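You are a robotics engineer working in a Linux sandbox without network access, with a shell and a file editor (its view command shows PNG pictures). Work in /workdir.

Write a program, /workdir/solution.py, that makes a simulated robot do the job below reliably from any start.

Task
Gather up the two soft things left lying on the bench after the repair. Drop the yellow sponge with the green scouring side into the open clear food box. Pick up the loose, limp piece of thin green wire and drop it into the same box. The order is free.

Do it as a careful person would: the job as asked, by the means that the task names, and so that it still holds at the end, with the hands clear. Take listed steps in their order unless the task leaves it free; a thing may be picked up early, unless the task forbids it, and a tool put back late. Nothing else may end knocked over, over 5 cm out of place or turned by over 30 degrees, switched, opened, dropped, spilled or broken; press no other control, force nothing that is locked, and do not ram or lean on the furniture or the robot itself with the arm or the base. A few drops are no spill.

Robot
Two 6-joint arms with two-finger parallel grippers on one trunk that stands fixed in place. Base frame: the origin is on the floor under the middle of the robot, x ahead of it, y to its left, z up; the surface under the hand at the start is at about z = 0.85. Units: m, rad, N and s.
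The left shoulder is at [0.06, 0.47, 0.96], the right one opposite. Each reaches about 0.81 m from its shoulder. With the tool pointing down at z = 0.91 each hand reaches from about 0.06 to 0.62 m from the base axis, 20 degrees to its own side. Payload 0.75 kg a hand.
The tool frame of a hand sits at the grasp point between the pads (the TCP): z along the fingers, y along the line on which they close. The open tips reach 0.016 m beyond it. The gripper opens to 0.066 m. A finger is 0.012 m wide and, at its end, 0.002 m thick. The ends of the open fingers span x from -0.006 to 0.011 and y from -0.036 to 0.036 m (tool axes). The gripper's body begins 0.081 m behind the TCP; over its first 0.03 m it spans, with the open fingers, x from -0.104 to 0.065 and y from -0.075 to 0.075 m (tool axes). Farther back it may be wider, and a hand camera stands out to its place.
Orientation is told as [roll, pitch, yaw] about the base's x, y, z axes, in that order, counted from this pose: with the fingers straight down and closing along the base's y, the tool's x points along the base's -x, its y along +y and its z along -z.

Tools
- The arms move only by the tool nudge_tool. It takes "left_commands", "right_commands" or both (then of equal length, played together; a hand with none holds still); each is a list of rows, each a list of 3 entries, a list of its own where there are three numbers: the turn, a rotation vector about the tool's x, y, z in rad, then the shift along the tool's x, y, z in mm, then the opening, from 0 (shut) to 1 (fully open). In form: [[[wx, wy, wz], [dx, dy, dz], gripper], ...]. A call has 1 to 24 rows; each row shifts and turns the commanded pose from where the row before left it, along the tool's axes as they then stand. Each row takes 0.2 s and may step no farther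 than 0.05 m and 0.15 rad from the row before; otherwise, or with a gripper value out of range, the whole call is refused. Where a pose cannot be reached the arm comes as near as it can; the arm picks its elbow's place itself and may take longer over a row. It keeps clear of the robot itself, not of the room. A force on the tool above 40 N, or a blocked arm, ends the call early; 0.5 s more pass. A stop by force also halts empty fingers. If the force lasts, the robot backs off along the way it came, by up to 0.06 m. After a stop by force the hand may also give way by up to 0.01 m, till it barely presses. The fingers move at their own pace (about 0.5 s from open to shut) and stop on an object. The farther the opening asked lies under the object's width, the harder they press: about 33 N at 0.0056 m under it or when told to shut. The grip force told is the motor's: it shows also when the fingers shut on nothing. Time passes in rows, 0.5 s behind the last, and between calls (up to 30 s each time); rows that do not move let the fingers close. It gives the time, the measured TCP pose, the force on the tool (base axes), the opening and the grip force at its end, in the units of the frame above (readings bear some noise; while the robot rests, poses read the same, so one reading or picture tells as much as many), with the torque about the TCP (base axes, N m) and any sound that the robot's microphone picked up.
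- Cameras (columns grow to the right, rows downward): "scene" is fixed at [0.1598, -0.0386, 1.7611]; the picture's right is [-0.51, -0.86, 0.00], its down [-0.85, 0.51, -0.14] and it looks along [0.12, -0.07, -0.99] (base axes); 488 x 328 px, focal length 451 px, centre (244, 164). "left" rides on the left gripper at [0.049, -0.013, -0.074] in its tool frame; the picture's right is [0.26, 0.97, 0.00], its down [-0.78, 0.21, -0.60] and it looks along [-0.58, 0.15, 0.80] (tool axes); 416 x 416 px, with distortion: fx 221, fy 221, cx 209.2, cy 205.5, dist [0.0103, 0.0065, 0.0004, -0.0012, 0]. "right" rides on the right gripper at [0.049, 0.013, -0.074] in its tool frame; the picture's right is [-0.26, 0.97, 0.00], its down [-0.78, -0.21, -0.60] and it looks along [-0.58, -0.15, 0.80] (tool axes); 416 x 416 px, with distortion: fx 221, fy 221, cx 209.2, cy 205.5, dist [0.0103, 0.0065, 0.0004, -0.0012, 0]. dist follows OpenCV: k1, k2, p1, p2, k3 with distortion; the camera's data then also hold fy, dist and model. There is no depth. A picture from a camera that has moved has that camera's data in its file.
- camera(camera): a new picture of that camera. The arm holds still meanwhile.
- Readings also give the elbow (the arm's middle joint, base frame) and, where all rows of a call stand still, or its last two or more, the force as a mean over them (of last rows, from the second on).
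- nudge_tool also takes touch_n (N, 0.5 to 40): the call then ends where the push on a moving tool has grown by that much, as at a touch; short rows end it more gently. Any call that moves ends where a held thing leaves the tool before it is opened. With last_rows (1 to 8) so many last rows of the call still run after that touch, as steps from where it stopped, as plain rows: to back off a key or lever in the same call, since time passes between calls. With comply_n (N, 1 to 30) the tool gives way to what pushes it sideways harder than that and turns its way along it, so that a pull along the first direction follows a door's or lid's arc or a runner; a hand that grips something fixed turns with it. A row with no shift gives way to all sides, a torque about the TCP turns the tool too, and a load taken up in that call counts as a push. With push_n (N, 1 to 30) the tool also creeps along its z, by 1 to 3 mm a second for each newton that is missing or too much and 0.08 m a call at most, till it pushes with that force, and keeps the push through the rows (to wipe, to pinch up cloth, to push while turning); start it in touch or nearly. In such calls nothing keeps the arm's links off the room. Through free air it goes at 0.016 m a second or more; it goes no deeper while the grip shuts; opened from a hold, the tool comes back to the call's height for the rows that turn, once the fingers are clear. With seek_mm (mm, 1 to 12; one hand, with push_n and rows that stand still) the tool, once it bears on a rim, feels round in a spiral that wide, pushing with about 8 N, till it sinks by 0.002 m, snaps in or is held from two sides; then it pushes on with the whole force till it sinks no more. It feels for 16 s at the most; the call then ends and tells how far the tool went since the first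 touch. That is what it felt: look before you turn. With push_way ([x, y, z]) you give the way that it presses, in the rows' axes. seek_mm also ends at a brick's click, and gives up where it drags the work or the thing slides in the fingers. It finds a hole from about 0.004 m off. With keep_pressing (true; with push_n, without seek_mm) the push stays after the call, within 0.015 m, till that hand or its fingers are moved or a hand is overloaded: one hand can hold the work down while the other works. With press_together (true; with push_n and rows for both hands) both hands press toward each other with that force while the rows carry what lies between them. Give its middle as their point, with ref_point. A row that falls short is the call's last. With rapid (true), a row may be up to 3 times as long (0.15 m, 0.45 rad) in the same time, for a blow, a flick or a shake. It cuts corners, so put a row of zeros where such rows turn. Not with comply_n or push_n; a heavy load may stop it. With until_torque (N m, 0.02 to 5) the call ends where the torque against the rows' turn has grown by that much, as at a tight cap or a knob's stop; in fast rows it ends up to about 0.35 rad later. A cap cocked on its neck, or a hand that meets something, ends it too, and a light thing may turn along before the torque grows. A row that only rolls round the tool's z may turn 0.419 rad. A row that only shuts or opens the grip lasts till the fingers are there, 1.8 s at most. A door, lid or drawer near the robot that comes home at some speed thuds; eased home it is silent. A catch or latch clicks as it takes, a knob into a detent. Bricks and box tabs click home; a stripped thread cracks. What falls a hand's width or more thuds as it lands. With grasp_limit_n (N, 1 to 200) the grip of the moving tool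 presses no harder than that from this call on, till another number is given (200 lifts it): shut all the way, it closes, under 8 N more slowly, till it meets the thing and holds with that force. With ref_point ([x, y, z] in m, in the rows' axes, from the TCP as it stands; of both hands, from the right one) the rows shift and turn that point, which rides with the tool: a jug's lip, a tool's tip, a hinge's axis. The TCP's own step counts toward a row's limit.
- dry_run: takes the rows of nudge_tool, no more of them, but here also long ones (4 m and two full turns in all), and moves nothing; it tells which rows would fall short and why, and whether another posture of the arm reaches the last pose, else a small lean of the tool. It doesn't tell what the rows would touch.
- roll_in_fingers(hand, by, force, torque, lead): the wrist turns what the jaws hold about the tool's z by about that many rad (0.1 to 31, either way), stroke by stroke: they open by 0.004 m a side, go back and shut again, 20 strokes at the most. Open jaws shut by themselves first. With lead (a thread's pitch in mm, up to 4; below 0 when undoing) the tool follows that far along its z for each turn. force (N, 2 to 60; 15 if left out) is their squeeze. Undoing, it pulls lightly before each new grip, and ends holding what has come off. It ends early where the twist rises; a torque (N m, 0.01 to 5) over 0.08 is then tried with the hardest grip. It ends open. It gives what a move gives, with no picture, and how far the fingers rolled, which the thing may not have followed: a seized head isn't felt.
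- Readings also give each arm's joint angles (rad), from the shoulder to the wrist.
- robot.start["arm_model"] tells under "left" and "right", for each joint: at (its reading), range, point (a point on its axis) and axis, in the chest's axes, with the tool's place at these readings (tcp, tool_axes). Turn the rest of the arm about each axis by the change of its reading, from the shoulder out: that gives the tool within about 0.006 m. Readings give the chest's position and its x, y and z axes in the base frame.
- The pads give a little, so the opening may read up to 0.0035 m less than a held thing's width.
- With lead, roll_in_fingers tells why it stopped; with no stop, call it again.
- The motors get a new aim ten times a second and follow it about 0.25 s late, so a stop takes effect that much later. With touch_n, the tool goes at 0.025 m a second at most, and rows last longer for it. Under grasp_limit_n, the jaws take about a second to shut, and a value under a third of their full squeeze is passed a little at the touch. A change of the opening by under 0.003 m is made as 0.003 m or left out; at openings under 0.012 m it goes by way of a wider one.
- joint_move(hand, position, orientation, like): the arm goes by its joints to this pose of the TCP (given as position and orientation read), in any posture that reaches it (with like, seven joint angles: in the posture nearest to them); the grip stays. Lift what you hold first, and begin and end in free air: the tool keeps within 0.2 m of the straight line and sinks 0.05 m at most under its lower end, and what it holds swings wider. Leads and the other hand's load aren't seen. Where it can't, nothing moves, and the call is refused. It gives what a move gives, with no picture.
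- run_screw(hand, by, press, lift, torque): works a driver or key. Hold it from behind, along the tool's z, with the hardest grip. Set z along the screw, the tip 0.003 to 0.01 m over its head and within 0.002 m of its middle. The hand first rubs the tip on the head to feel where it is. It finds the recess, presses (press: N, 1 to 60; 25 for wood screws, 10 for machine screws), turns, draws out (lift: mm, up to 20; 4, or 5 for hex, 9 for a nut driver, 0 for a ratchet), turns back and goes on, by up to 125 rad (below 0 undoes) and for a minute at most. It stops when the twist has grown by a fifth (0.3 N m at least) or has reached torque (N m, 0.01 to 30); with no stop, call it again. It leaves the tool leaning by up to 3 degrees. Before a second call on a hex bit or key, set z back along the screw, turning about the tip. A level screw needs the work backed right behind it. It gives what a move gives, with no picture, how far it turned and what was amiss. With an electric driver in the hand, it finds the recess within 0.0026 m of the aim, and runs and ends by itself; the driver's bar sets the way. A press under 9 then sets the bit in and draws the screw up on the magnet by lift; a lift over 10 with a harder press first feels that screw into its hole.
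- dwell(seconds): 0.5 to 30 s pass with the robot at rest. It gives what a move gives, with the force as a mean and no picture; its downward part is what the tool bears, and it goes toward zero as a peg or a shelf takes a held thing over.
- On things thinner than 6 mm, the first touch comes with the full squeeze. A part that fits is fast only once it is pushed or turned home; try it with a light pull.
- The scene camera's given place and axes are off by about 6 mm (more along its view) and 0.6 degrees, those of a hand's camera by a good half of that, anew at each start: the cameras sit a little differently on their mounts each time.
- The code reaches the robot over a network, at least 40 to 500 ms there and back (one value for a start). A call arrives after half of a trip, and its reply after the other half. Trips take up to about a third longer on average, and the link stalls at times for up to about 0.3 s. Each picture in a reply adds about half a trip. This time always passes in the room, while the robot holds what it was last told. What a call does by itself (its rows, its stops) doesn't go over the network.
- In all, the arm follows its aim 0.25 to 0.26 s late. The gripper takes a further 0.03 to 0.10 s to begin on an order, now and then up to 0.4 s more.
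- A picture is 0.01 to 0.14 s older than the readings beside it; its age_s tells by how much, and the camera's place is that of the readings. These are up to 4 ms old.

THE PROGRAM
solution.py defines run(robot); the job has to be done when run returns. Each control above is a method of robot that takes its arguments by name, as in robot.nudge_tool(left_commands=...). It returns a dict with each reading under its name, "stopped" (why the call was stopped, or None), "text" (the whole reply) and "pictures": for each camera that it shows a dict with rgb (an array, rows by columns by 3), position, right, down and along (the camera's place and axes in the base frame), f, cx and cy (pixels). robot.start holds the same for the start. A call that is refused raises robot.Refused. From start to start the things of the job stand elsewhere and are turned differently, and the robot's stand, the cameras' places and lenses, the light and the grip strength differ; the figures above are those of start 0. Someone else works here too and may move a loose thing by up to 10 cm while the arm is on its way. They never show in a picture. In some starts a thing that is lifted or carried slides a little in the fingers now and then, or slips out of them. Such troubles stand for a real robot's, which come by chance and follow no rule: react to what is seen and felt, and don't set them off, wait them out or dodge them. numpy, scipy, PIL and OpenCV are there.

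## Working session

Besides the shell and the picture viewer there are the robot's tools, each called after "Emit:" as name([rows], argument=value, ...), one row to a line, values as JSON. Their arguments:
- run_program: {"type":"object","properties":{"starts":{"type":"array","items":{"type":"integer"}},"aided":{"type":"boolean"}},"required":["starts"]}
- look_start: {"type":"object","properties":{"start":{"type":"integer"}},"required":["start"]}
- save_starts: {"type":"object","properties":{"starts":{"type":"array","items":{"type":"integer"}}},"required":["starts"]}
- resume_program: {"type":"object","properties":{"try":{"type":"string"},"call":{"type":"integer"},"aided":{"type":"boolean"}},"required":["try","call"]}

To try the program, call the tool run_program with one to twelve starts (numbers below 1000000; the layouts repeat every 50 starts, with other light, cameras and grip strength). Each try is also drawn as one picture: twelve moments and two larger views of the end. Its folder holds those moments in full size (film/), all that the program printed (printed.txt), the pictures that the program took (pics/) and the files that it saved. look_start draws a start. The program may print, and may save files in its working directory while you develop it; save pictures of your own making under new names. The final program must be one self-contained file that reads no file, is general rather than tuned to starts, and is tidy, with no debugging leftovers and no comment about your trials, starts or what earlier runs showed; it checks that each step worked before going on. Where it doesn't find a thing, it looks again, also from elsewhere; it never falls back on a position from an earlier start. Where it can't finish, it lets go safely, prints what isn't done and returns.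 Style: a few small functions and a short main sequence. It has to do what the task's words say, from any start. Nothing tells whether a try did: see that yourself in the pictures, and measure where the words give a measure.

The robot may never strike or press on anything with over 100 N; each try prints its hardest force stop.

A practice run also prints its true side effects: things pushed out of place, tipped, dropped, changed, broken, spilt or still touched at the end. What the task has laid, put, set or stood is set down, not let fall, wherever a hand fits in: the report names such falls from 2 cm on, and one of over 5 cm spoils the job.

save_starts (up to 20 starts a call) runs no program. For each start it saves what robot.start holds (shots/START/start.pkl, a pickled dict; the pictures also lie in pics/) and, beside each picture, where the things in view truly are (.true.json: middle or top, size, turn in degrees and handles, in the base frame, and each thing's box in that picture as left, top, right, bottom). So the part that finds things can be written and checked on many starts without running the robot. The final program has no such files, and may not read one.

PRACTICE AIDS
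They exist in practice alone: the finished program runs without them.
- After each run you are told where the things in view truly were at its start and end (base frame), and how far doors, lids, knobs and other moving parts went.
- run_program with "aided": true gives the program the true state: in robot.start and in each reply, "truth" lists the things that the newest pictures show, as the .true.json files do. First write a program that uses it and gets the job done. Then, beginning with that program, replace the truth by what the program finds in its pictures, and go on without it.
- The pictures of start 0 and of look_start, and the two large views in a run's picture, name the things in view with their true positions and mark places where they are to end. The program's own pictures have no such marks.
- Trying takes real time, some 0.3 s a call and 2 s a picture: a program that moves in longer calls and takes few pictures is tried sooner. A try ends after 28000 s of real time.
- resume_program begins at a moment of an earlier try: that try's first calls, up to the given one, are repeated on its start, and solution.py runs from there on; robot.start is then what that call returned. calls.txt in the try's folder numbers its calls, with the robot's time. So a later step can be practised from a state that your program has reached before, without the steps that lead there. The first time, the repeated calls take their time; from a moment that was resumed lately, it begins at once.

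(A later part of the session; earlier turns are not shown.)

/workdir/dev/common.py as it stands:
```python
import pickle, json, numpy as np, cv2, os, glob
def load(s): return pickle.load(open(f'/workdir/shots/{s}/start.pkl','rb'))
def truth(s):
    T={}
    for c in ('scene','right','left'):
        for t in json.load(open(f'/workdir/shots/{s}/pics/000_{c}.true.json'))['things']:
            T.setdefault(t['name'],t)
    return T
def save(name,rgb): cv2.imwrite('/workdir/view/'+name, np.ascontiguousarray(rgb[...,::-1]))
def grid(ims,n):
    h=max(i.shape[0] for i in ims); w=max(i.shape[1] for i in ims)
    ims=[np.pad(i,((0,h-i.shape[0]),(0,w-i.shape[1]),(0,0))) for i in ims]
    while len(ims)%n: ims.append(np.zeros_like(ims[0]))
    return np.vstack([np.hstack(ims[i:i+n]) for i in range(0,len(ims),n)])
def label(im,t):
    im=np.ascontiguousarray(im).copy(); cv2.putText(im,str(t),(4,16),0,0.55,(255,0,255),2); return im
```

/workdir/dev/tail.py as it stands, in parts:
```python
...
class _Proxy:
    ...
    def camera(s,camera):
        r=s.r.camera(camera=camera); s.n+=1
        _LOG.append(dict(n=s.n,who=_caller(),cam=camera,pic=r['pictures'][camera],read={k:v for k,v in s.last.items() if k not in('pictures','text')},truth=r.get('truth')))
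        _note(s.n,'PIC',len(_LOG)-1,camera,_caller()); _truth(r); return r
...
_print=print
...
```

View /workdir/view/a.png

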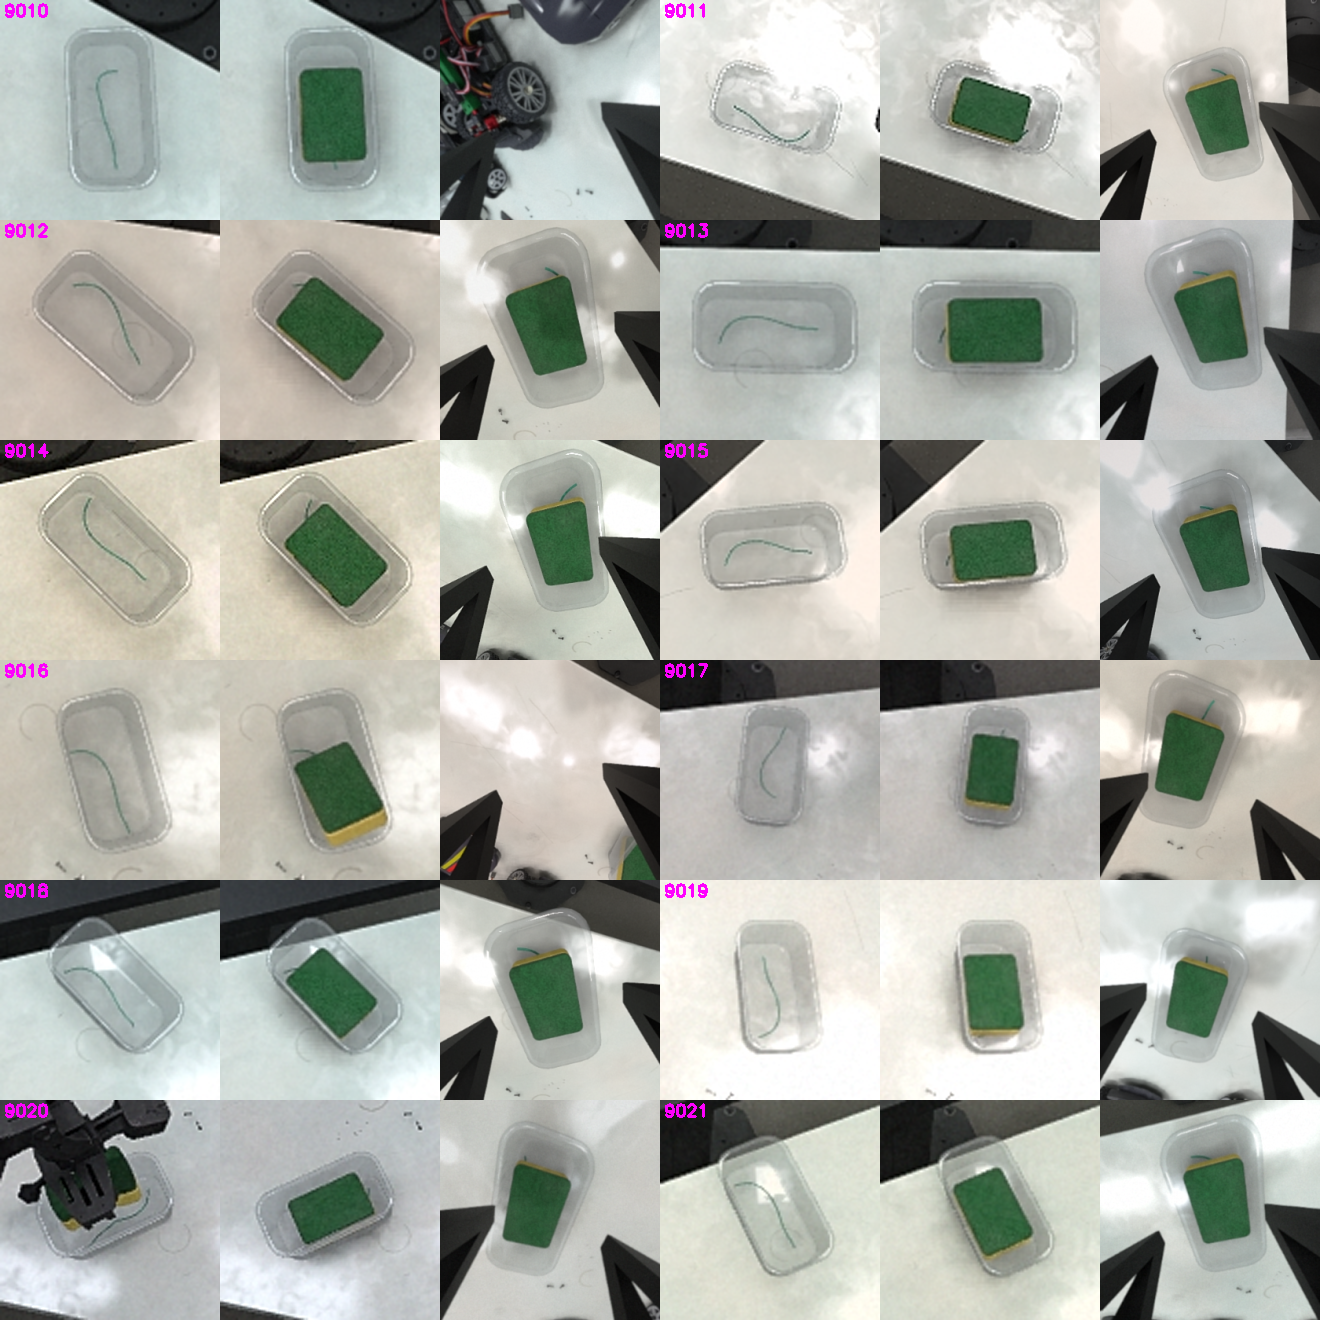

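```bash
cd /workdir; cat dev/p1.py; ls runs/085_start9016 runs/085_start9016/pics | head -60
```

```text
"""Gathers the green wire and the sponge from the bench into the clear food box.

The scene camera tells roughly where things are; the camera of the working hand
guides the last centimetres. After each drop the box is inspected from above, and
whatever is not in it yet is looked for and fetched again.
"""
from collections import namedtuple
from contextlib import suppress

import cv2
import numpy as np
from scipy.optimize import least_squares
from scipy.signal import fftconvolve
from scipy.spatial.transform import Rotation

# top: middle of the upper face; tilt: how far the hand is really turned off its
# readings there; score: how well the outline matched.
Solid = namedtuple("Solid", "top yaw size tilt score")
# The openings that hold a thing and that let it go.
Grip = namedtuple("Grip", "shut release")

UP = np.array([0.0, 0.0, 1.0])
LEVEL = Rotation.identity()
DOWN = Rotation.from_euler("y", np.pi)

# The bench and the things on it
BENCH = 0.85
WORK_AREA = np.array([[0.18, -0.64], [0.72, 0.36]])
BOX_SIZE = np.array([0.162, 0.090, 0.060])
BOX_CORNER, BOX_TAPER, BOX_FLANGE = 0.026, 0.009, 0.010
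SPONGE_SIZES = np.array([[0.094, 0.064, 0.032], [0.094, 0.032, 0.064], [0.064, 0.032, 0.094]])
SPONGE_CORNER = 0.0085
WIRE_LENGTH = 0.115
CLEAR, FAINT = 0.47, 0.22               # scores of the box's outline

# The gripper
OPEN = 0.066
FINGER_TIP = np.array([0.002, 0.0, 0.016])
TIP_CORNERS = np.array([[0.008, -0.033, 0.016], [0.008, 0.033, 0.016]])
WIRE_GRIP, FLAT_GRIP, SIDE_GRIP = Grip(0, 0.016), Grip(0.042, OPEN), Grip(0.016, 0.044)
LEAST_GRIP = 0.55                       # below this force the fingers are empty
GENTLE_SQUEEZE, FULL_SQUEEZE = 7, 200   # a hard squeeze makes the wire stick to the pads
BOX_BERTH = 0.015                       # nothing is gripped nearer to the box, which would be pushed
RELEASE_HEIGHT = 0.019                  # room for the sponge to sink out of the open fingers

# The arms
HAND_LENGTH = 0.2                       # wrist to TCP
ARM_LENGTH = 0.578                      # shoulder to wrist, with the elbow still a little bent
PICK_RANGE = 0.64
CANT = 0.105                            # of the hand as it straddles the sponge
MOST_LEAN, MOST_SLOPE = 0.62, 0.3       # of the hand, and of the sponge, over the box
TRAVEL_HEIGHT = BENCH + 0.145
SEARCH_SPOTS = np.array([[0.35, 0.45], [0.35, 0.35], [0.45, 0.2], [0.35, 0.2], [0.26, 0.2]])

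ATTEMPTS, PATIENCE = 24, 8              # in all; at one thing before turning to the other


# ---------------------------------------------------------------- geometry

def norm(vectors):
    return np.linalg.norm(vectors, axis=-1)


def wrap(angle, period=2 * np.pi):
    return (angle + period / 2) % period - period / 2


def turn(yaw):
    return Rotation.from_rotvec(yaw * UP)


def local(solid, points):
    """Points in the solid's own axes, counted from the middle of its top."""
    return turn(-solid.yaw).apply(points - solid.top)


def outside(points, size, corner):
    """Signed distance of points from a centred, rounded rectangle."""
    beyond = np.abs(points[..., :2]) - size[:2] / 2 + corner
    return norm(np.maximum(beyond, 0)) + np.minimum(beyond.max(-1), 0) - corner


def outline(size, corner, spacing=0.004):
    """Points along a centred, rounded rectangle, and their outward normals."""
    angles = np.linspace(0, 2 * np.pi, 40, endpoint=False) + np.pi / 40
    normals = np.c_[np.cos(angles), np.sin(angles), 0 * angles]
    ring = np.sign(normals) * (size / 2 - corner) + corner * normals
    ring = np.vstack([ring, ring[:1]])
    way = np.r_[0, np.cumsum(norm(np.diff(ring, axis=0)))]
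    stops = np.arange(0, way[-1], spacing)
    points = np.array([np.interp(stops, way, column) for column in ring.T]).T
    normals = np.cross(np.roll(points, -1, 0) - np.roll(points, 1, 0), UP)
    return points, normals / norm(normals)[:, None]


def direction(points):
    """Yaw of the line that fits the points best."""
    axis = np.linalg.svd(points[:, :2] - points[:, :2].mean(0), full_matrices=False)[2][0]
    return np.arctan2(axis[1], axis[0])


def middle_of(points):
    return (points.min(0) + points.max(0)) / 2


def area_round(point, reach):
    return point[:2] + [[-reach], [reach]]


def lies_in(area, point):
    return np.all(point[:2] > area[0]) and np.all(point[:2] < area[1])


# ---------------------------------------------------------------- seeing

class View:
    """A picture, balanced so that the bench is white, with its camera's geometry.

    A hand camera's view has the TCP as its pivot: its true axes are turned about
    that point by a tilt that the readings do not show.
    """

    def __init__(self, picture, pivot=None):
        rgb = np.asarray(picture["rgb"], np.float32)
        grey = rgb.mean(-1)
        self.rgb = rgb / np.median(rgb[grey >= 0.7 * np.percentile(grey, 92)], axis=0).clip(1)
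        self.grey = self.rgb.mean(-1)
        self.origin = np.array(picture["position"], float)
        self.axes = np.array([picture["right"], picture["down"], picture["along"]], float)
        self.focal = picture["f"]
        self.matrix = np.array([[self.focal, 0, picture["cx"] - 0.5],
                                [0, picture.get("fy", self.focal), picture["cy"] - 0.5], [0, 0, 1]])
        self.distortion = np.array(picture.get("dist", np.zeros(5)), float)
        self.on_hand = pivot is not None
        self.pivot = pivot if self.on_hand else self.origin

    def eye(self, tilt):
        return self.pivot + tilt.apply(self.origin - self.pivot)

    def pixels(self, points, tilt=LEVEL):
        seen = (points.reshape(-1, 3) - self.eye(tilt)) @ tilt.apply(self.axes).T
        flat = (seen[:, :2] / seen[:, 2:].clip(1e-6)).clip(-3, 3)
        square = (flat ** 2).sum(1, keepdims=True)
        k1, k2, p1, p2, k3 = self.distortion
        flat = (flat * (1 + k1 * square + k2 * square ** 2 + k3 * square ** 3
                        + 2 * flat @ [[p2], [p1]]) + square * [p2, p1])
        return (flat @ self.matrix[:2, :2] + self.matrix[:2, 2]).reshape(*points.shape[:-1], 2)

    def rays(self, pixels):
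        flat = cv2.undistortPoints(np.array(pixels, float).reshape(-1, 1, 2), self.matrix, self.distortion)
        return np.c_[flat[:, 0], np.ones(len(flat))] @ self.axes

    def on_plane(self, pixels, height, tilt=LEVEL):
        rays, eye = tilt.apply(self.rays(pixels)), self.eye(tilt)
        return eye + rays * (height - eye[2]) / np.minimum(rays[:, 2:], -1e-3)

    def sample(self, image, points, tilt=LEVEL):
        """The image's values at a 2-D array of points; 0 outside the picture."""
        return cv2.remap(image, self.pixels(points, tilt).astype(np.float32), None, cv2.INTER_LINEAR)

    def pixel_size(self, point):
        return norm(point - self.origin) / self.focal


def square(width):
    return np.ones((int(width), int(width)), np.uint8)


def fit_solid(view, pixels, guess, corner, taper=0.0, inset=0.0, height_slack=0.012):
    """Fits an upright solid, narrower by `taper` at its foot, to pixels `inset` within its silhouette.

    Returns it and each pixel's error, in pixels.
    """
    rays, pixel = view.rays(pixels), view.pixel_size(guess.top)
    depths = np.linspace(0, 1, 9)[:, None, None]
    slack = np.array([height_slack, 0.05, 0.05] if view.on_hand else [0.003, 1e-4, 1e-4])

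    def solid_at(x):
        return guess._replace(top=x[:3], yaw=x[5], tilt=Rotation.from_rotvec([x[3], x[4], 0]))

    def misfit(solid):
        eye = local(solid, view.eye(solid.tilt))
        ways = (turn(-solid.yaw) * solid.tilt).apply(rays)
        cuts = eye - ways * (depths * solid.size[2] + eye[2]) / ways[:, 2:]
        return (outside(cuts, solid.size, corner) + taper * depths[..., 0]).min(0) / pixel + inset

    def residuals(x):
        errors = misfit(solid_at(x))
        damped = errors / (1 + errors ** 2) ** 0.3
        return np.r_[damped * np.sqrt(80 / len(errors)), (x[2:5] - [BENCH + guess.size[2], 0, 0]) / slack]

    start = np.r_[guess.top, guess.tilt.as_rotvec()[:2], guess.yaw]
    solid = solid_at(least_squares(residuals, start, x_scale=[1, 1, 1, 10, 10, 10], max_nfev=30).x)
    return solid, np.abs(misfit(solid))


def sponge_mask(view):
    """Broad patches of the sponge's green or yellow."""
    red, green, blue = cv2.split(cv2.GaussianBlur(view.rgb, (0, 0), 0.7))
    coloured = (green - np.minimum(red, blue) > 0.13 * (green + 0.2)) & (green > 0.72 * red) & (green > blue)
    closed = cv2.morphologyEx(coloured.astype(np.uint8), cv2.MORPH_CLOSE, square(3))
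    return cv2.morphologyEx(closed, cv2.MORPH_OPEN, square(11 if view.on_hand else 5))


def find_sponge(view):
    """The sponge, on whichever face it lies, or None."""
    mask = sponge_mask(view)
    black = ((view.grey < 0.33) & (cv2.dilate(mask, square(5)) == 0)).astype(np.uint8)
    hidden = cv2.dilate(black, square(9), borderValue=1)
    found = []
    for contour in cv2.findContours(mask, cv2.RETR_EXTERNAL, cv2.CHAIN_APPROX_NONE)[0]:
        pixels = contour[:, 0]
        patch = view.on_plane(pixels, BENCH + SPONGE_SIZES[0, 2])
        middle, sides, angle = cv2.minAreaRect(patch[:, :2].astype(np.float32))
        edge = pixels[hidden[pixels[:, 1], pixels[:, 0]] == 0]
        inner = view.rgb[cv2.erode(cv2.drawContours(0 * mask, [contour], 0, 1, cv2.FILLED), square(3)) > 0]
        green = inner[:, 1] > 1.15 * inner[:, 0]
        plain = green.mean() > 0.05 or inner[~green, 1].std() < 0.2 * inner[~green, 1].mean()
        if not (lies_in(WORK_AREA, np.array(middle)) and min(sides) > 0.024 and 0.05 < max(sides) < 0.25
                and plain and len(edge) > 0.35 * len(pixels)):
            continue
        edge = edge[::1 + len(edge) // 150]
        for size, trust in zip(SPONGE_SIZES, (1, 0.85, 0.7)):
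            for yaw in np.radians(angle) + np.array([0, np.pi / 2]):
                guess = Solid(np.r_[middle, BENCH + size[2]], yaw, size, LEVEL, 0)
                sponge, errors = fit_solid(view, edge, guess, SPONGE_CORNER, inset=0.6)
                oddness = np.hypot((sponge.top[2] - guess.top[2]) / 0.06, sponge.tilt.magnitude() / 0.4)
                match = np.exp(-errors ** 2 / 4).mean() / (1 + oddness ** 2)
                found.append(sponge._replace(score=trust * match * (1 if green.any() else 0.8)))
    best = max(found, key=lambda sponge: sponge.score, default=None)
    return best if best and best.score > 0.4 else None


def without_glints(view):
    opened = cv2.morphologyEx(view.grey, cv2.MORPH_OPEN, square(3))
    return cv2.GaussianBlur(opened, (0, 0), 0.9 if view.on_hand else 0.6)


def box_guesses(view, area, count=6, cell=0.003):
    """Likely places of the box: where all quarters of its rim are darker inside than outside."""
    half = 33
    xs, ys = (np.arange(low - half * cell, high + half * cell, cell) for low, high in area.T)
    grid = np.stack(np.meshgrid(xs, ys, [BENCH + BOX_SIZE[2]], indexing="ij"), -1)[:, :, 0]
    grey = view.sample(without_glints(view), grid)
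    slope = np.array(np.gradient(cv2.GaussianBlur(grey, (0, 0), 0.8)))
    bright = cv2.erode((grey > 0.55).astype(np.uint8), square(7))
    slope -= [cv2.GaussianBlur(bright * part, (0, 0), 3) for part in slope]
    slope *= bright / (np.hypot(*slope) + 0.015)
    points, normals = outline(BOX_SIZE, BOX_CORNER, cell)
    quarters = 2 * (points[:, 0] > 0) + (points[:, 1] > 0)
    yaws, scores = np.arange(0, np.pi, np.pi / 36), []
    for yaw in yaws:
        stencils = np.zeros((4, 2, 2 * half + 1, 2 * half + 1), np.float32)
        rows, columns = (half - np.round(turn(yaw).apply(points)[:, :2] / cell).astype(int)).T
        stencils[quarters, :, rows, columns] = turn(yaw).apply(normals)[:, :2]
        scores.append(np.sqrt(fftconvolve(slope[None], stencils, "valid", axes=(2, 3)).sum(1).clip(0)).sum(0))
    best, yaws = np.max(scores, 0), yaws[np.argmax(scores, 0)]
    peaks = np.argwhere(best == cv2.dilate(best, square(7)))
    peaks = sorted(map(tuple, peaks), key=lambda peak: -best[peak])[:count]
    return [Solid(grid[half:, half:][peak], yaws[peak], BOX_SIZE, LEVEL, 0) for peak in peaks]


def box_silhouette(view, box):
    """The box's silhouette as points in the plane of its rim, and their outward normals."""
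    rim, normals = outline(BOX_SIZE, BOX_CORNER)
    eye = local(box, view.eye(box.tilt))
    foot = rim - BOX_TAPER * normals - BOX_SIZE[2] * UP
    foot = eye + (foot - eye) * eye[2] / (eye[2] + BOX_SIZE[2])
    points = np.where(((foot - rim) * normals).sum(1, keepdims=True) > 0, foot, rim)
    return turn(box.yaw).apply(points) + box.top, turn(box.yaw).apply(normals)


def shows_whole(view, box, margin=5):
    pixels = view.pixels(box_silhouette(view, box)[0], box.tilt)
    return np.all((pixels > margin) & (pixels < np.array(view.grey.shape[::-1]) - margin))


def refine_box(view, box):
    """Draws the box's silhouette onto the steps in brightness near it, and scores the match.

    The clear plastic darkens the white bench and lightens the dark floor beyond its edge.
    """
    smooth = without_glints(view)
    clean = sponge_mask(view) == 0
    polarity = sum(sign * cv2.erode((clean & ground).astype(np.float32), square(5), borderValue=0)
                   for sign, ground in ((1, smooth > 0.5), (-1, (smooth > 0.2) & (smooth < 0.6))))

    def steps_at(offsets):
        points, normals = box_silhouette(view, box)
        across = points[:, None] + offsets[:, None] * normals[:, None]
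        reach = np.maximum(1.5 * view.pixel_size(points), 0.0015)[:, None, None] * normals[:, None]
        far_in, inner, outer, far_out = (view.sample(smooth, across + k * reach, box.tilt) for k in (-3, -1, 1, 3))
        sign = view.sample(polarity, across, box.tilt)
        shading = (sign * (far_out - outer)).clip(0) + (sign * (inner - far_in)).clip(0)
        return across, sign * (outer - inner) - shading / 2

    for span in (0.012, 0.008, 0.005, 0.003, 0.003):
        offsets = np.arange(-span, span, 0.0005)
        across, steps = steps_at(offsets)
        steps = (np.roll(steps, 1, 0) + steps + np.roll(steps, -1, 0)) / 3 * (steps != 0)
        edge = across[np.arange(len(across)), np.argmax(steps * np.exp(-(offsets / span) ** 2), axis=1)]
        edge = edge[steps.max(1) > 0.015]
        if len(edge) < 15:
            return box._replace(score=0)
        box = fit_solid(view, view.pixels(edge, box.tilt), box, BOX_CORNER, BOX_TAPER, height_slack=0.002)[0]
    return box._replace(score=np.clip(steps_at(np.zeros(1))[1] / 0.05, -1, 1).mean())


def find_box(view, area=WORK_AREA, least_score=CLEAR):
    box = max((refine_box(view, guess) for guess in box_guesses(view, area)), key=lambda box: box.score)
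    return box if box.score > least_score else None


def wire_mask(view):
    """The wire's blue-green, as a hand camera shows it."""
    red, green, blue = cv2.split(view.rgb)
    return ((green - red > 0.03 + 0.2 * green) & (blue - red > 0.015 + 0.1 * green)).astype(np.uint8)


def lifted_wire_mask(view):
    """The wire where it looks thicker than it would down on the bench."""
    return cv2.morphologyEx(wire_mask(view), cv2.MORPH_OPEN, square(3))


def wire_strands(view):
    """Pixels of each thin green line on a bright ground, the most telling first."""
    scale = 3 if view.on_hand else 1
    rgb = cv2.GaussianBlur(view.rgb, (0, 0), 0.7) if view.on_hand else view.rgb
    ground = cv2.morphologyEx(rgb, cv2.MORPH_CLOSE, square(5 * scale))
    ridge = 1 - rgb[..., 0] / ground[..., 0].clip(0.01)
    tint = cv2.GaussianBlur(rgb[..., 1] - rgb[..., 0], (0, 0), 0.7)
    tint -= cv2.blur(cv2.morphologyEx(cv2.blur(tint, (3, 3)), cv2.MORPH_OPEN, square(15)), (5, 5)).clip(-0.05)
    line = (ridge > 0.12) & (tint > 0.013 * scale) & (ground.min(-1) > 0.45)
    line &= cv2.dilate(sponge_mask(view), square(5)) == 0
    clutter = (view.rgb.max(-1) < (0.42 if view.on_hand else 0.55)) | (rgb[..., 0] - rgb[..., 1] > 0.15)
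    count, labels = cv2.connectedComponents(cv2.dilate(line.astype(np.uint8), square(7)))
    strands = []
    for label in np.flatnonzero(np.bincount(labels[line], minlength=count) >= 10):
        strand, border = line & (labels == label), ~line & (labels == label)
        if clutter[border].mean() < 0.12 and np.median(tint[strand]) > 0.02 * scale:
            strands.append(strand)
    strands.sort(key=lambda strand: -(ridge * (tint - 0.02 * scale))[strand].sum())
    return [np.argwhere(strand)[:, ::-1] for strand in strands]


def find_wire(view, area=WORK_AREA):
    """Points along the wire on the bench, or None."""
    for pixels in wire_strands(view):
        points = view.on_plane(pixels, BENCH)
        span = norm(np.ptp(points, axis=0))
        if lies_in(area, middle_of(points)) and 0.35 * WIRE_LENGTH < span < 1.6 * WIRE_LENGTH:
            return points[np.unique(np.round(points / 0.002), axis=0, return_index=True)[1]]
    return None
runs/085_start9016:
calls.txt
film
film.png
pics
printed.txt
solution.py

runs/085_start9016/pics:
000_left.json
000_left.png
000_right.json
000_right.png
000_scene.json
000_scene.png
006_scene.json
006_scene.png
009_right.json
009_right.png
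011_right.json
011_right.png
013_right.json
013_right.png
017_right.json
017_right.png
024_right.json
024_right.png
027_scene.json
027_scene.png
038_right.json
038_right.png
041_right.json
041_right.png
045_scene.json
045_scene.png
048_right.json
048_right.png
050_right.json
050_right.png
053_right.json
053_right.png
056_right.json
056_right.png
067_right.json
067_right.png
078_scene.json
078_scene.png
093_right.json
093_right.png
097_scene.json
097_scene.png
100_left.json
100_left.png
105_right.json
105_right.png
107_right.json
107_right.png
109_right.json
109_right.png
111_right.json
```

```bash
cd /workdir; sed -n 40,100p runs/085_start9016/calls.txt | cut -c1-260; cat dev/x9.py; cat dev/tail.py; cat dev/build.sh; cat dev/t_edge.py | head -40
```

```text
40 61.3 s nudge_tool
41 61.4 s camera
42 63.9 s nudge_tool
43 63.9 s camera
44 65.2 s nudge_tool
45 66.0 s nudge_tool
46 66.0 s camera
47 67.2 s nudge_tool
48 67.9 s nudge_tool
49 68.7 s nudge_tool
50 69.4 s nudge_tool
51 70.2 s nudge_tool
52 71.0 s nudge_tool
53 71.7 s nudge_tool
54 72.5 s nudge_tool
55 73.2 s nudge_tool
56 73.3 s camera
57 74.4 s nudge_tool
58 75.3 s nudge_tool
59 76.0 s nudge_tool
60 77.4 s nudge_tool
61 79.2 s nudge_tool
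62 84.7 s nudge_tool
63 86.8 s nudge_tool
64 87.5 s nudge_tool
65 87.6 s camera
66 88.7 s nudge_tool
67 89.4 s nudge_tool
68 90.2 s nudge_tool
69 91.2 s nudge_tool
70 92.1 s nudge_tool
71 92.9 s nudge_tool
72 94.7 s nudge_tool
73 95.7 s nudge_tool
74 96.7 s nudge_tool
75 98.5 s nudge_tool
76 99.2 s nudge_tool
77 100.6 s nudge_tool
78 100.7 s camera
79 105.2 s nudge_tool
80 106.0 s joint_move
81 106.0 s camera
82 112.1 s nudge_tool
83 112.2 s camera
84 116.4 s nudge_tool
85 117.2 s joint_move
86 118.5 s nudge_tool
87 118.6 s camera
88 119.8 s nudge_tool
89 119.9 s camera
90 121.8 s nudge_tool
91 121.8 s camera
92 123.2 s nudge_tool
93 123.3 s camera
94 125.7 s nudge_tool
95 126.4 s joint_move
96 131.4 s nudge_tool
97 131.5 s camera
98 133.4 s nudge_tool
99 133.5 s camera
100 137.4 s nudge_tool
def _arms(robot):
    st=robot.r.dwell(seconds=0.5)
    pics={s:robot.camera(camera=s)['pictures'][s] for s in('right','left')}
    robot.start=dict(st,pictures=pics)
    return Arm(robot,'right'),Arm(robot,'left')
def _wz(robot):
    r=robot.r.camera(camera='right')
    t=[t for t in r['truth'] if t['name']=='green wire']
    return t[0]['centre'] if t else None
def _slide(arm,dx,dy,n=2,**k):
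    arm.go(arm.aim+np.r_[turn(arm.pose[3]).apply([dx,dy,0]),0,0,0],0.01,rest=1,push_n=3)
def _stroke(arm,kind):
    if kind=='S': arm.work_on_bench(0,0.016); return
    if kind=='W': arm.work_on_bench(0,0.05,0,0.016); return
    if kind=='A': arm.set_opening(0,rest=2,grasp_limit_n=200); arm.set_opening(0.016,rest=2); return
    arm.go(arm.aim,rest=8,push_n=3,grasp_limit_n=200)
    if kind=='x': _slide(arm,-0.025,0)
    if kind=='X': _slide(arm,0.025,0)
    if kind=='y': _slide(arm,0,-0.025)
    if kind=='Y': _slide(arm,0,0.025)
    arm.aim=np.r_[arm.pose[:3]-0.008*UP,arm.aim[3:]]
def _run(robot):
    arm,left=_arms(robot); arm.opening=0.016; out=[str(_wz(robot)),str(np.round(np.degrees(arm.pose[3:])))]
    for kind in ORDER:
        p=arm.place(FINGER_TIP); arm.close_in(np.r_[p[:2],BENCH+0.018],FINGER_TIP,within=0.01)
        _stroke(arm,kind); q=np.round(arm.place(FINGER_TIP),3)
        arm.rise(BENCH+0.11); w=_wz(robot); out.append(f'{kind} {q} {w}')
        if w is None or w[2]<0.87: break
    _print('\n'.join(out))
def _run(robot):
    arm,left=_arms(robot); arm.opening=0.016; out=[str(_wz(robot))]
    spot=np.array([0.42,-0.2,BENCH])
    for kind,pitch,roll in ORDER:
        arm.rise()
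        arm.go(arm.reach(spot+0.07*UP,arm.bearing(spot),FINGER_TIP,pitch=pitch,roll=roll)[0])
        arm.close_in(spot+0.018*UP,FINGER_TIP,within=0.01)
        _stroke(arm,kind); q=np.round(np.degrees(pitch_of(arm.pose)))
        arm.rise(BENCH+0.11); w=_wz(robot); out.append(f'{kind} {q} {w}')
        if w is None or w[2]<0.87: break
    _print('\n'.join(out))
def _run(robot):
    arm,left=_arms(robot); arm.opening=0.016; out=[str(_wz(robot))]
    spot=np.array([0.42,-0.2,BENCH])
    for twist,gap in ORDER:
        arm.rise(); arm.opening=gap
        arm.go(arm.reach(spot+0.07*UP,arm.bearing(spot),FINGER_TIP)[0])
        arm.close_in(spot+0.012*UP,FINGER_TIP,within=0.01); z0=arm.place(FINGER_TIP)[2]; arm.look()
        arm.go(arm.aim+[0,0,0,twist,0,0]); arm.look()
        arm.go(arm.aim,rest=8,push_n=4,grasp_limit_n=200); z1=arm.place(FINGER_TIP)[2]; arm.look()
        arm.set_opening(gap+0.025,rest=5,push_n=4); arm.look()
        arm.aim=np.r_[arm.pose[:3]-0.008*UP,arm.aim[3:]]
        arm.rise(BENCH+0.11); w=_wz(robot); out.append(f'{twist} {z0:.3f} {z1:.3f} {w}')
        if w is None or w[2]<0.87: break
    _print('\n'.join(out))


# ======================= development harness =======================
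import pickle as _pk, sys as _sys, traceback as _tb
_LOG=[]; _TXT=[]; _TR={}
def _note(*a): _TXT.append(' '.join(str(x) for x in a))
def _fmt(o):
    if o is None: return 'None'
    if isinstance(o,Solid): return f"top{np.round(o.top*1000).astype(int)} yaw{np.degrees(o.yaw):.1f} tilt{np.round(np.degrees(o.tilt.as_rotvec()[:2]),1)} h{o.size[2]*1000:.0f} s{o.score:.2f}"
    if isinstance(o,np.ndarray) and o.ndim==2: return f"n{len(o)} mid{np.round(o.mean(0)*1000).astype(int)} span{norm(np.ptp(o,axis=0))*1000:.0f}"
    if isinstance(o,np.ndarray) and o.dtype!=bool: return str(np.round(o*1000,1))
    return str(o)
def _caller():
    f=_sys._getframe(2); n=[]
    while f and f.f_code.co_name!='run' and f.f_code.co_name!='_run':
        if not f.f_code.co_name.startswith(('_','<')) and f.f_code.co_name not in('go','play','look','nudge_tool','joint_move'): n.append(f.f_code.co_name)
        f=f.f_back
    return '<'.join(n[:2])
def _truth(r):
    for t in r.get('truth') or []:
        if t['name'] in('sponge','food box','green wire'):
            k=(tuple(t['centre']),t.get('yaw'),t.get('top_z'),t.get('tilt'))
            if _TR.get(t['name'])!=k: _TR[t['name']]=k; _note('      TRUE',t['name'],*[x for x in k if x is not None])
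class _Proxy:
    def __init__(s,r): s.r=r; s.start=r.start; s.Refused=r.Refused; s.n=0; s.last=r.start; _truth(r.start)
    def camera(s,camera):
        r=s.r.camera(camera=camera); s.n+=1
        _LOG.append(dict(n=s.n,who=_caller(),cam=camera,pic=r['pictures'][camera],read={k:v for k,v in s.last.items() if k not in('pictures','text')},truth=r.get('truth')))
        _note(s.n,'PIC',len(_LOG)-1,camera,_caller()); _truth(r); return r
    def joint_move(s,**kw): return s._log(s.r.joint_move(**kw),kw['hand'])
    def nudge_tool(s,**kw): return s._log(s.r.nudge_tool(**kw),'left' if 'left_commands' in kw else 'right')
    def _log(s,r,d):
        s.n+=1; s.last=r
        _note(s.n,f"t{r['time_s']}",d[0],_caller(),np.round(np.array(r[d+'_position'])*1000,1),np.round(np.degrees(r[d+'_orientation'])).astype(int),'Fz',r[d+'_ft_force'][2],'gap',r[d+'_finger_gap'],r[d+'_grasp_force'],r['stopped'] or '',[l for l in r['text'].split('\n') if not l.startswith(('left_','right_','chest','time_s','right joints','left joints','truth'))] or ''); _truth(r); return r
_DEPTH=[0]
def _wrap(name):
    f=globals()[name]
    def _g(*a,**k):
        _DEPTH[0]+=1
        try: o=f(*a,**k)
        finally: _DEPTH[0]-=1
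        if not _DEPTH[0]:
            _note('    ',name,_fmt(o))
            if _LOG: _LOG[-1].setdefault('out',[]).append((name,tuple(o) if isinstance(o,Solid) else o))
        return o
    globals()[name]=_g
for _n in ('find_box','find_sponge','find_wire','refine_box','at_tips','follow_wire','free_spot','wire_is_in','sponge_is_in'):
    if _n in globals(): _wrap(_n)
_print=print
def print(*a): _note('PRINT',*a)
_run=run
def run(robot):
    try: _run(_Proxy(robot))
    except Exception: _note(_tb.format_exc()); _print(_tb.format_exc()[-200:])
    _pk.dump(_LOG,open('log.pkl','wb')); open('notes.txt','w').write('\n'.join(_TXT)+'\n')
cd /workdir/dev; cat p1.py p2.py > core.py; if [ "$1" = final ]; then cp core.py ../solution.py; else cat core.py tail.py $1 > ../solution.py; fi; python3 -c "import sys; sys.path.insert(0,'/workdir'); import solution"
from common import *
import core as S
from core import *
def pic(p):
    j=json.load(open(p+'.json')); j['rgb']=cv2.imread(p+'.png')[...,::-1]; return j
def handview(d,n):
    side=n.split('_')[1]; off=np.array([0.049,0.013 if side=='right' else -0.013,-0.074])
    camrot=DOWN.inv()*rotation_of_camera(pic(d+'000_'+side))
    p=pic(d+n); R=rotation_of_camera(p)*camrot.inv(); return View(p,np.array(p['position'])-R.apply(off))
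if __name__=='__main__':
  d='/workdir/runs/068_start8045/pics/'
  view=handview(d,'084_right'); mask=sponge_mask(view)
  b=find_box(view,area_round(np.array([0.369,-0.022,0]),0.04))
  black = ((view.grey < 0.33) & (cv2.dilate(mask, square(5)) == 0)).astype(np.uint8)
  hidden = cv2.dilate(black, square(9), borderValue=1)
  for contour in cv2.findContours(mask, cv2.RETR_EXTERNAL, cv2.CHAIN_APPROX_NONE)[0]:
        pixels = contour[:, 0]
        patch = view.on_plane(pixels, BENCH + SPONGE_SIZES[0, 2])
        middle, sides, angle = cv2.minAreaRect(patch[:, :2].astype(np.float32))
        edge = pixels[hidden[pixels[:, 1], pixels[:, 0]] == 0]
        inner = view.rgb[cv2.erode(cv2.drawContours(0 * mask, [contour], 0, 1, cv2.FILLED), square(3)) > 0]
        green = inner[:, 1] > 1.15 * inner[:, 0]
        print(middle,sides,len(edge)/len(pixels),green.mean(),inner[~green, 1].std()/inner[~green, 1].mean())
        if not lies_in(WORK_AREA,np.array(middle)): continue
        edge = edge[::1 + len(edge) // 150]
        for size in SPONGE_SIZES:
            for yaw in np.radians(angle) + np.array([0, np.pi / 2]):
                guess = Solid(np.r_[middle, BENCH + size[2]], yaw, size, LEVEL, 0)
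                sp, errors = fit_solid(view, edge, guess, SPONGE_CORNER, inset=0.6)
                m = view.pivot + (b.tilt * sp.tilt.inv()).apply(sponge_corners(sp).mean(0) - view.pivot)
                print(size,np.round(sp.top,3),np.round(np.degrees(sp.tilt.as_rotvec()),1),np.exp(-errors ** 2 / 4).mean().round(2),m.round(3))
  save('a.png',np.hstack([(view.rgb*200).clip(0,255).astype(np.uint8),np.dstack([mask*255]*3)]))
```

```bash
cd /workdir/dev; python3 - <<'E'
import cv2,numpy as np
d='/workdir/runs/085_start9016/pics/'
ims=[]
for n in ['048_right','050_right','053_right','056_right','067_right','093_right']:
    im=cv2.imread(d+n+'.png'); cv2.putText(im,n,(5,20),0,0.6,(255,0,255),2); ims.append(im)
a=np.vstack([np.hstack(ims[:3]),np.hstack(ims[3:])])
sc=[]
for n in ['045_scene','078_scene','097_scene']:
    im=cv2.imread(d+n+'.png'); im=cv2.resize(im,(416,280)); cv2.putText(im,n,(5,20),0,0.6,(255,0,255),2); sc.append(im)
cv2.imwrite('/workdir/view/a.png',np.vstack([a,np.hstack(sc)]))
E
```

```text
(no output)
```

View /workdir/view/a.png

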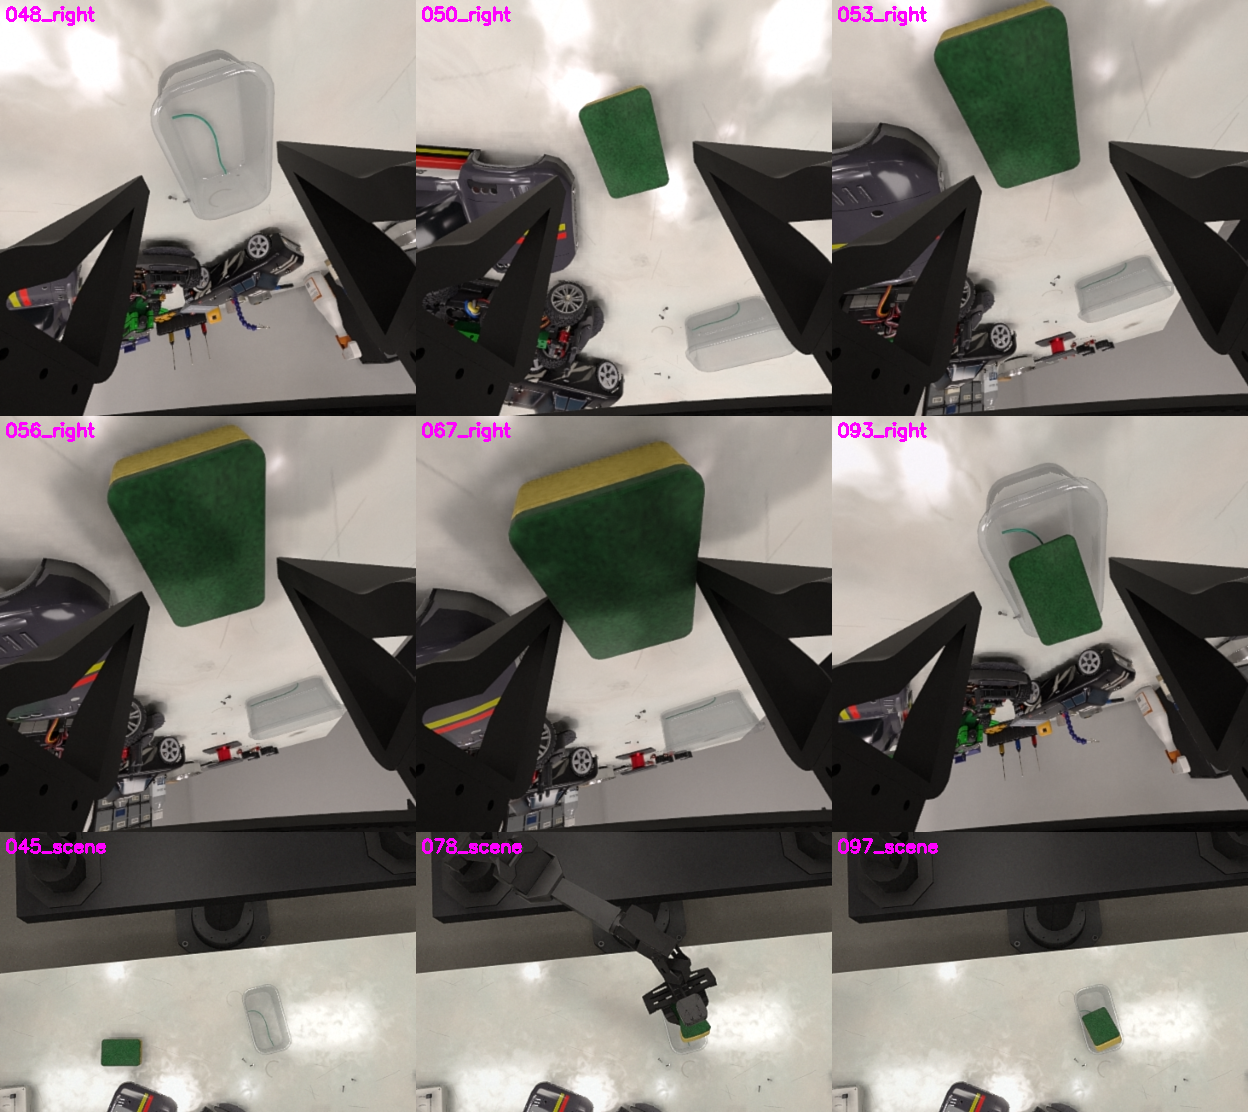

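```bash
cd /workdir/dev; cat > x10.py <<'E'
def _run(robot):
    r=robot.r.camera(camera='right'); r2=robot.r.camera(camera='scene'); st=robot.r.dwell(seconds=0.5)
    _print(np.round(st['right_position'],4),np.round(np.degrees(st['right_orientation']),1),st['right_finger_gap'],st['right_grasp_force'])
    for t in r['truth']:
        if t['name'] in('sponge','food box'): _print({k:v for k,v in t.items() if k not in('box','handles','size')})
E
sh build.sh x10.py
```

```text
(no output)
```

Emit:
resume_program(try="085_start9016", call=71, aided=true)

```text
start 9016: the program ran to its end; ended at 94 s after 3 calls; force stops 0; side effects: sponge is still touched; picture: runs/086_start9016/film.png
truly, at the start (base frame, m): sponge middle [0.562, -0.335, 0.866]; food box middle [0.518, 0.024, 0.88], turned -172.0 degrees; green wire middle [0.563, -0.218, 0.851]
truly, at the end (base frame, m): sponge middle [0.518, 0.03, 0.924]; food box middle [0.518, 0.024, 0.88], turned -172.0 degrees; green wire middle [0.53, 0.023, 0.855]; front left wheel middle [0.737, -0.152, 0.88], turned to -0.0 degrees (shut 0.0, open 360.0); pickup wheel middle [0.793, 0.106, 0.878], turned to -0.0 degrees (shut 0.0, open 360.0); steering knuckle middle [0.818, -0.053, 0.881], turned to 0.0 degrees (shut 0.0, open 16.0); front right wheel middle [0.823, -0.048, 0.88], turned to 0.0 degrees (shut 0.0, open 360.0); servo lead middle [0.771, -0.213, 0.861], turned to -0.0 degrees (shut 0.0, open 50.0); model pickup middle [0.886, 0.078, 0.892], turned -53.0 degrees; pickup wheel middle [0.889, -0.02, 0.878], turned to -0.0 degrees (shut 0.0, open 360.0); rally car chassis middle [0.853, -0.16, 0.911], turned -39.0 degrees; pickup shell middle [0.901, 0.059, 0.906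], turned -53.0 degrees
truly, parts that move: front left wheel turns from 0 (shut) to 360 (open) degrees: -0 at the start, -0 to -0 on the way, -0 at the end; suspension arm turns from 0 (shut) to 7 (open) degrees: -0 at the start, -0 to -0 on the way, -0 at the end; pickup wheel turns from 0 (shut) to 360 (open) degrees: -0 at the start, -0 to -0 on the way, -0 at the end; steering knuckle turns from 0 (shut) to 16 (open) degrees: 0 at the start, 0 to 0 on the way, 0 at the end; front right wheel turns from 0 (shut) to 360 (open) degrees: 0 at the start, 0 to 0 on the way, 0 at the end; servo lead turns from 0 (shut) to 50 (open) degrees: -0 at the start, -0 to -0 on the way, -0 at the end; suspension arm turns from 0 (shut) to 7 (open) degrees: -0 at the start, -0 to -0 on the way, -0 at the end; motor fan turns from 0 (shut) to 360 (open) degrees: -0 at the start, -0 to -0 on the way, -0 at the end
[0.5166 0.0233 0.933 ] [ 10.6 -41.5  12. ] 0.0434 5.6
{'name': 'sponge', 'centre': [0.518, 0.031, 0.925], 'corners': [[0.568, 0.011, 0.931], [0.555, 0.071, 0.93], [0.467, 0.049, 0.919], [0.48, -0.009, 0.919]], 'top_z': 0.958}
{'name': 'food box', 'centre': [0.518, 0.024, 0.88], 'yaw': -172.0, 'tilt': 0, 'foot_top_z': [0.85, 0.911]}
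```

Emit:
resume_program(try="085_start9016", call=72, aided=true)

```text
start 9016: the program ran to its end; ended at 96 s after 3 calls; force stops 0; side effects: sponge is still touched; picture: runs/087_start9016/film.png
truly, at the start (base frame, m): sponge middle [0.562, -0.335, 0.866]; food box middle [0.518, 0.024, 0.88], turned -172.0 degrees; green wire middle [0.563, -0.218, 0.851]
truly, at the end (base frame, m): sponge middle [0.524, 0.031, 0.904]; food box middle [0.518, 0.024, 0.88], turned -171.0 degrees; green wire middle [0.53, 0.023, 0.855]; M3 by 10 screw middle [0.613, -0.035, 0.852], turned 40.0 degrees; front left wheel middle [0.737, -0.152, 0.88], turned to -0.0 degrees (shut 0.0, open 360.0); front right wheel middle [0.823, -0.048, 0.88], turned to 0.0 degrees (shut 0.0, open 360.0); servo lead middle [0.771, -0.213, 0.861], turned to -0.0 degrees (shut 0.0, open 50.0); model pickup middle [0.886, 0.078, 0.892], turned -53.0 degrees; pickup wheel middle [0.889, -0.02, 0.878], turned to -0.0 degrees (shut 0.0, open 360.0); rally car chassis middle [0.853, -0.16, 0.911], turned -39.0 degrees; pickup shell middle [0.901, 0.059, 0.906], turned -53.0 degrees
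truly, parts that move: front left wheel turns from 0 (shut) to 360 (open) degrees: -0 at the start, -0 to -0 on the way, -0 at the end; servo lead turns from 0 (shut) to 50 (open) degrees: -0 at the start, -0 to -0 on the way, -0 at the end; front right wheel turns from 0 (shut) to 360 (open) degrees: 0 at the start, 0 to 0 on the way, 0 at the end; pickup wheel turns from 0 (shut) to 360 (open) degrees: -0 at the start, -0 to -0 on the way, -0 at the end
[0.5166 0.0234 0.9334] [ 10.6 -41.5  12. ] 0.0661 0.1
{'name': 'sponge', 'centre': [0.524, 0.031, 0.904], 'corners': [[0.561, 0.01, 0.94], [0.55, 0.069, 0.934], [0.487, 0.051, 0.868], [0.497, -0.008, 0.874]], 'top_z': 0.954}
{'name': 'food box', 'centre': [0.518, 0.024, 0.88], 'yaw': -171.0, 'tilt': 0, 'foot_top_z': [0.85, 0.911]}
```

Emit:
resume_program(try="085_start9016", call=73, aided=true)

```text
start 9016: the program ran to its end; ended at 97 s after 3 calls; force stops 0; side effects: none; picture: runs/088_start9016/film.png
truly, at the start (base frame, m): sponge middle [0.562, -0.335, 0.866]; food box middle [0.518, 0.024, 0.88], turned -172.0 degrees; green wire middle [0.563, -0.218, 0.851]
truly, at the end (base frame, m): sponge middle [0.541, 0.029, 0.897]; food box middle [0.518, 0.024, 0.88], turned -171.0 degrees; green wire middle [0.529, 0.023, 0.855]; M3 by 10 screw middle [0.613, -0.035, 0.852], turned 40.0 degrees; front left wheel middle [0.737, -0.152, 0.88], turned to -0.0 degrees (shut 0.0, open 360.0); pickup wheel middle [0.793, 0.106, 0.878], turned to -0.0 degrees (shut 0.0, open 360.0); front right wheel middle [0.823, -0.048, 0.88], turned to 0.0 degrees (shut 0.0, open 360.0); servo lead middle [0.771, -0.213, 0.861], turned to -0.0 degrees (shut 0.0, open 50.0); model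 pickup middle [0.886, 0.078, 0.892], turned -53.0 degrees; pickup wheel middle [0.889, -0.02, 0.878], turned to -0.0 degrees (shut 0.0, open 360.0); rally car chassis middle [0.853, -0.16, 0.911], turned -39.0 degrees; pickup shell middle [0.901, 0.059, 0.906], turned -53.0 degrees
truly, parts that move: front left wheel turns from 0 (shut) to 360 (open) degrees: -0 at the start, -0 to -0 on the way, -0 at the end; servo lead turns from 0 (shut) to 50 (open) degrees: -0 at the start, -0 to -0 on the way, -0 at the end; pickup wheel turns from 0 (shut) to 360 (open) degrees: -0 at the start, -0 to -0 on the way, -0 at the end; front right wheel turns from 0 (shut) to 360 (open) degrees: 0 at the start, 0 to 0 on the way, 0 at the end; pickup wheel turns from 0 (shut) to 360 (open) degrees: -0 at the start, -0 to -0 on the way, -0 at the end
[0.5153 0.0212 0.9398] [  9.4 -40.5  12.6] 0.0661 0.1
{'name': 'sponge', 'centre': [0.541, 0.029, 0.897], 'corners': [[0.592, 0.013, 0.912], [0.573, 0.07, 0.917], [0.491, 0.046, 0.881], [0.51, -0.011, 0.876]], 'top_z': 0.939}
{'name': 'food box', 'centre': [0.518, 0.024, 0.88], 'yaw': -171.0, 'tilt': 0, 'foot_top_z': [0.85, 0.911]}
```

```bash
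cd /workdir/dev; for r in 040_start116 066_start8030 085_start9016; do echo $r; ls ../runs/$r/pics 2>/dev/null | grep png | tr '\n' ' ' | cut -c1-700; echo; cat ../runs/$r/printed.txt | head -3; grep -n camera ../runs/$r/calls.txt | head -30 | awk '{printf "%s ", $1}' | sed 's/[0-9]*://g'; echo; ls ../runs/$r; done; cat common.py; df -h /workdir | tail -1
```

```text
040_start116
000_left.png 000_right.png 000_scene.png 006_scene.png 009_right.png 011_right.png 013_right.png 017_right.png 025_right.png 027_scene.png 038_right.png 041_right.png 045_scene.png 048_right.png 050_right.png 053_right.png 056_right.png 067_right.png 077_scene.png 086_right.png 088_right.png 092_right.png 096_scene.png 099_left.png 102_scene.png 

5 7 9 11 14 20 22 32 34 37 39 41 43 46 56 64 72 74 77 80 82 85 
calls.txt
film
film.png
log.pkl
notes.txt
pics
printed.txt
solution.py
066_start8030
000_left.png 000_right.png 000_scene.png 006_scene.png 009_right.png 011_right.png 014_right.png 017_right.png 025_right.png 027_scene.png 038_right.png 040_right.png 044_scene.png 047_right.png 049_right.png 052_right.png 055_right.png 063_right.png 071_scene.png 084_right.png 086_right.png 089_right.png 093_scene.png 095_left.png 099_scene.png 

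5 7 9 11 14 20 22 31 33 36 38 40 42 45 52 58 69 71 73 76 78 81 
calls.txt
film
film.png
log.pkl
notes.txt
pics
printed.txt
solution.py
085_start9016
000_left.png 000_right.png 000_scene.png 006_scene.png 009_right.png 011_right.png 013_right.png 017_right.png 024_right.png 027_scene.png 038_right.png 041_right.png 045_scene.png 048_right.png 050_right.png 053_right.png 056_right.png 067_right.png 078_scene.png 093_right.png 097_scene.png 100_left.png 105_right.png 107_right.png 109_right.png 111_right.png 116_right.png 119_right.png 122_scene.png 124_left.png 129_right.png 131_right.png 133_right.png 137_scene.png 139_left.png 144_right.png 146_right.png 148_right.png 150_right.png 155_right.png 157_right.png 161_scene.png 163_left.png 165_left.png 170_right.png 172_right.png 174_right.png 176_right.png 181_right.png 183_right.png 187_sc

Starting over: the sponge does not lie where it was sighted
Starting over: the sponge is in the box, but not well in
Starting over: the sponge does not lie where it was sighted
5 7 9 11 14 20 22 32 34 37 39 41 43 46 56 65 78 81 83 87 89 91 93 97 99 102 104 108 110 112 
calls.txt
film
film.png
pics
printed.txt
solution.py
import pickle, json, numpy as np, cv2, os, glob
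def load(s): return pickle.load(open(f'/workdir/shots/{s}/start.pkl','rb'))
def truth(s):
    T={}
    for c in ('scene','right','left'):
        for t in json.load(open(f'/workdir/shots/{s}/pics/000_{c}.true.json'))['things']:
            T.setdefault(t['name'],t)
    return T
def save(name,rgb): cv2.imwrite('/workdir/view/'+name, np.ascontiguousarray(rgb[...,::-1]))
def grid(ims,n):
    h=max(i.shape[0] for i in ims); w=max(i.shape[1] for i in ims)
    ims=[np.pad(i,((0,h-i.shape[0]),(0,w-i.shape[1]),(0,0))) for i in ims]
    while len(ims)%n: ims.append(np.zeros_like(ims[0]))
    return np.vstack([np.hstack(ims[i:i+n]) for i in range(0,len(ims),n)])
def label(im,t):
    im=np.ascontiguousarray(im).copy(); cv2.putText(im,str(t),(4,16),0,0.55,(255,0,255),2); return im
/dev/vda        252G   11G   71G  14% /
```

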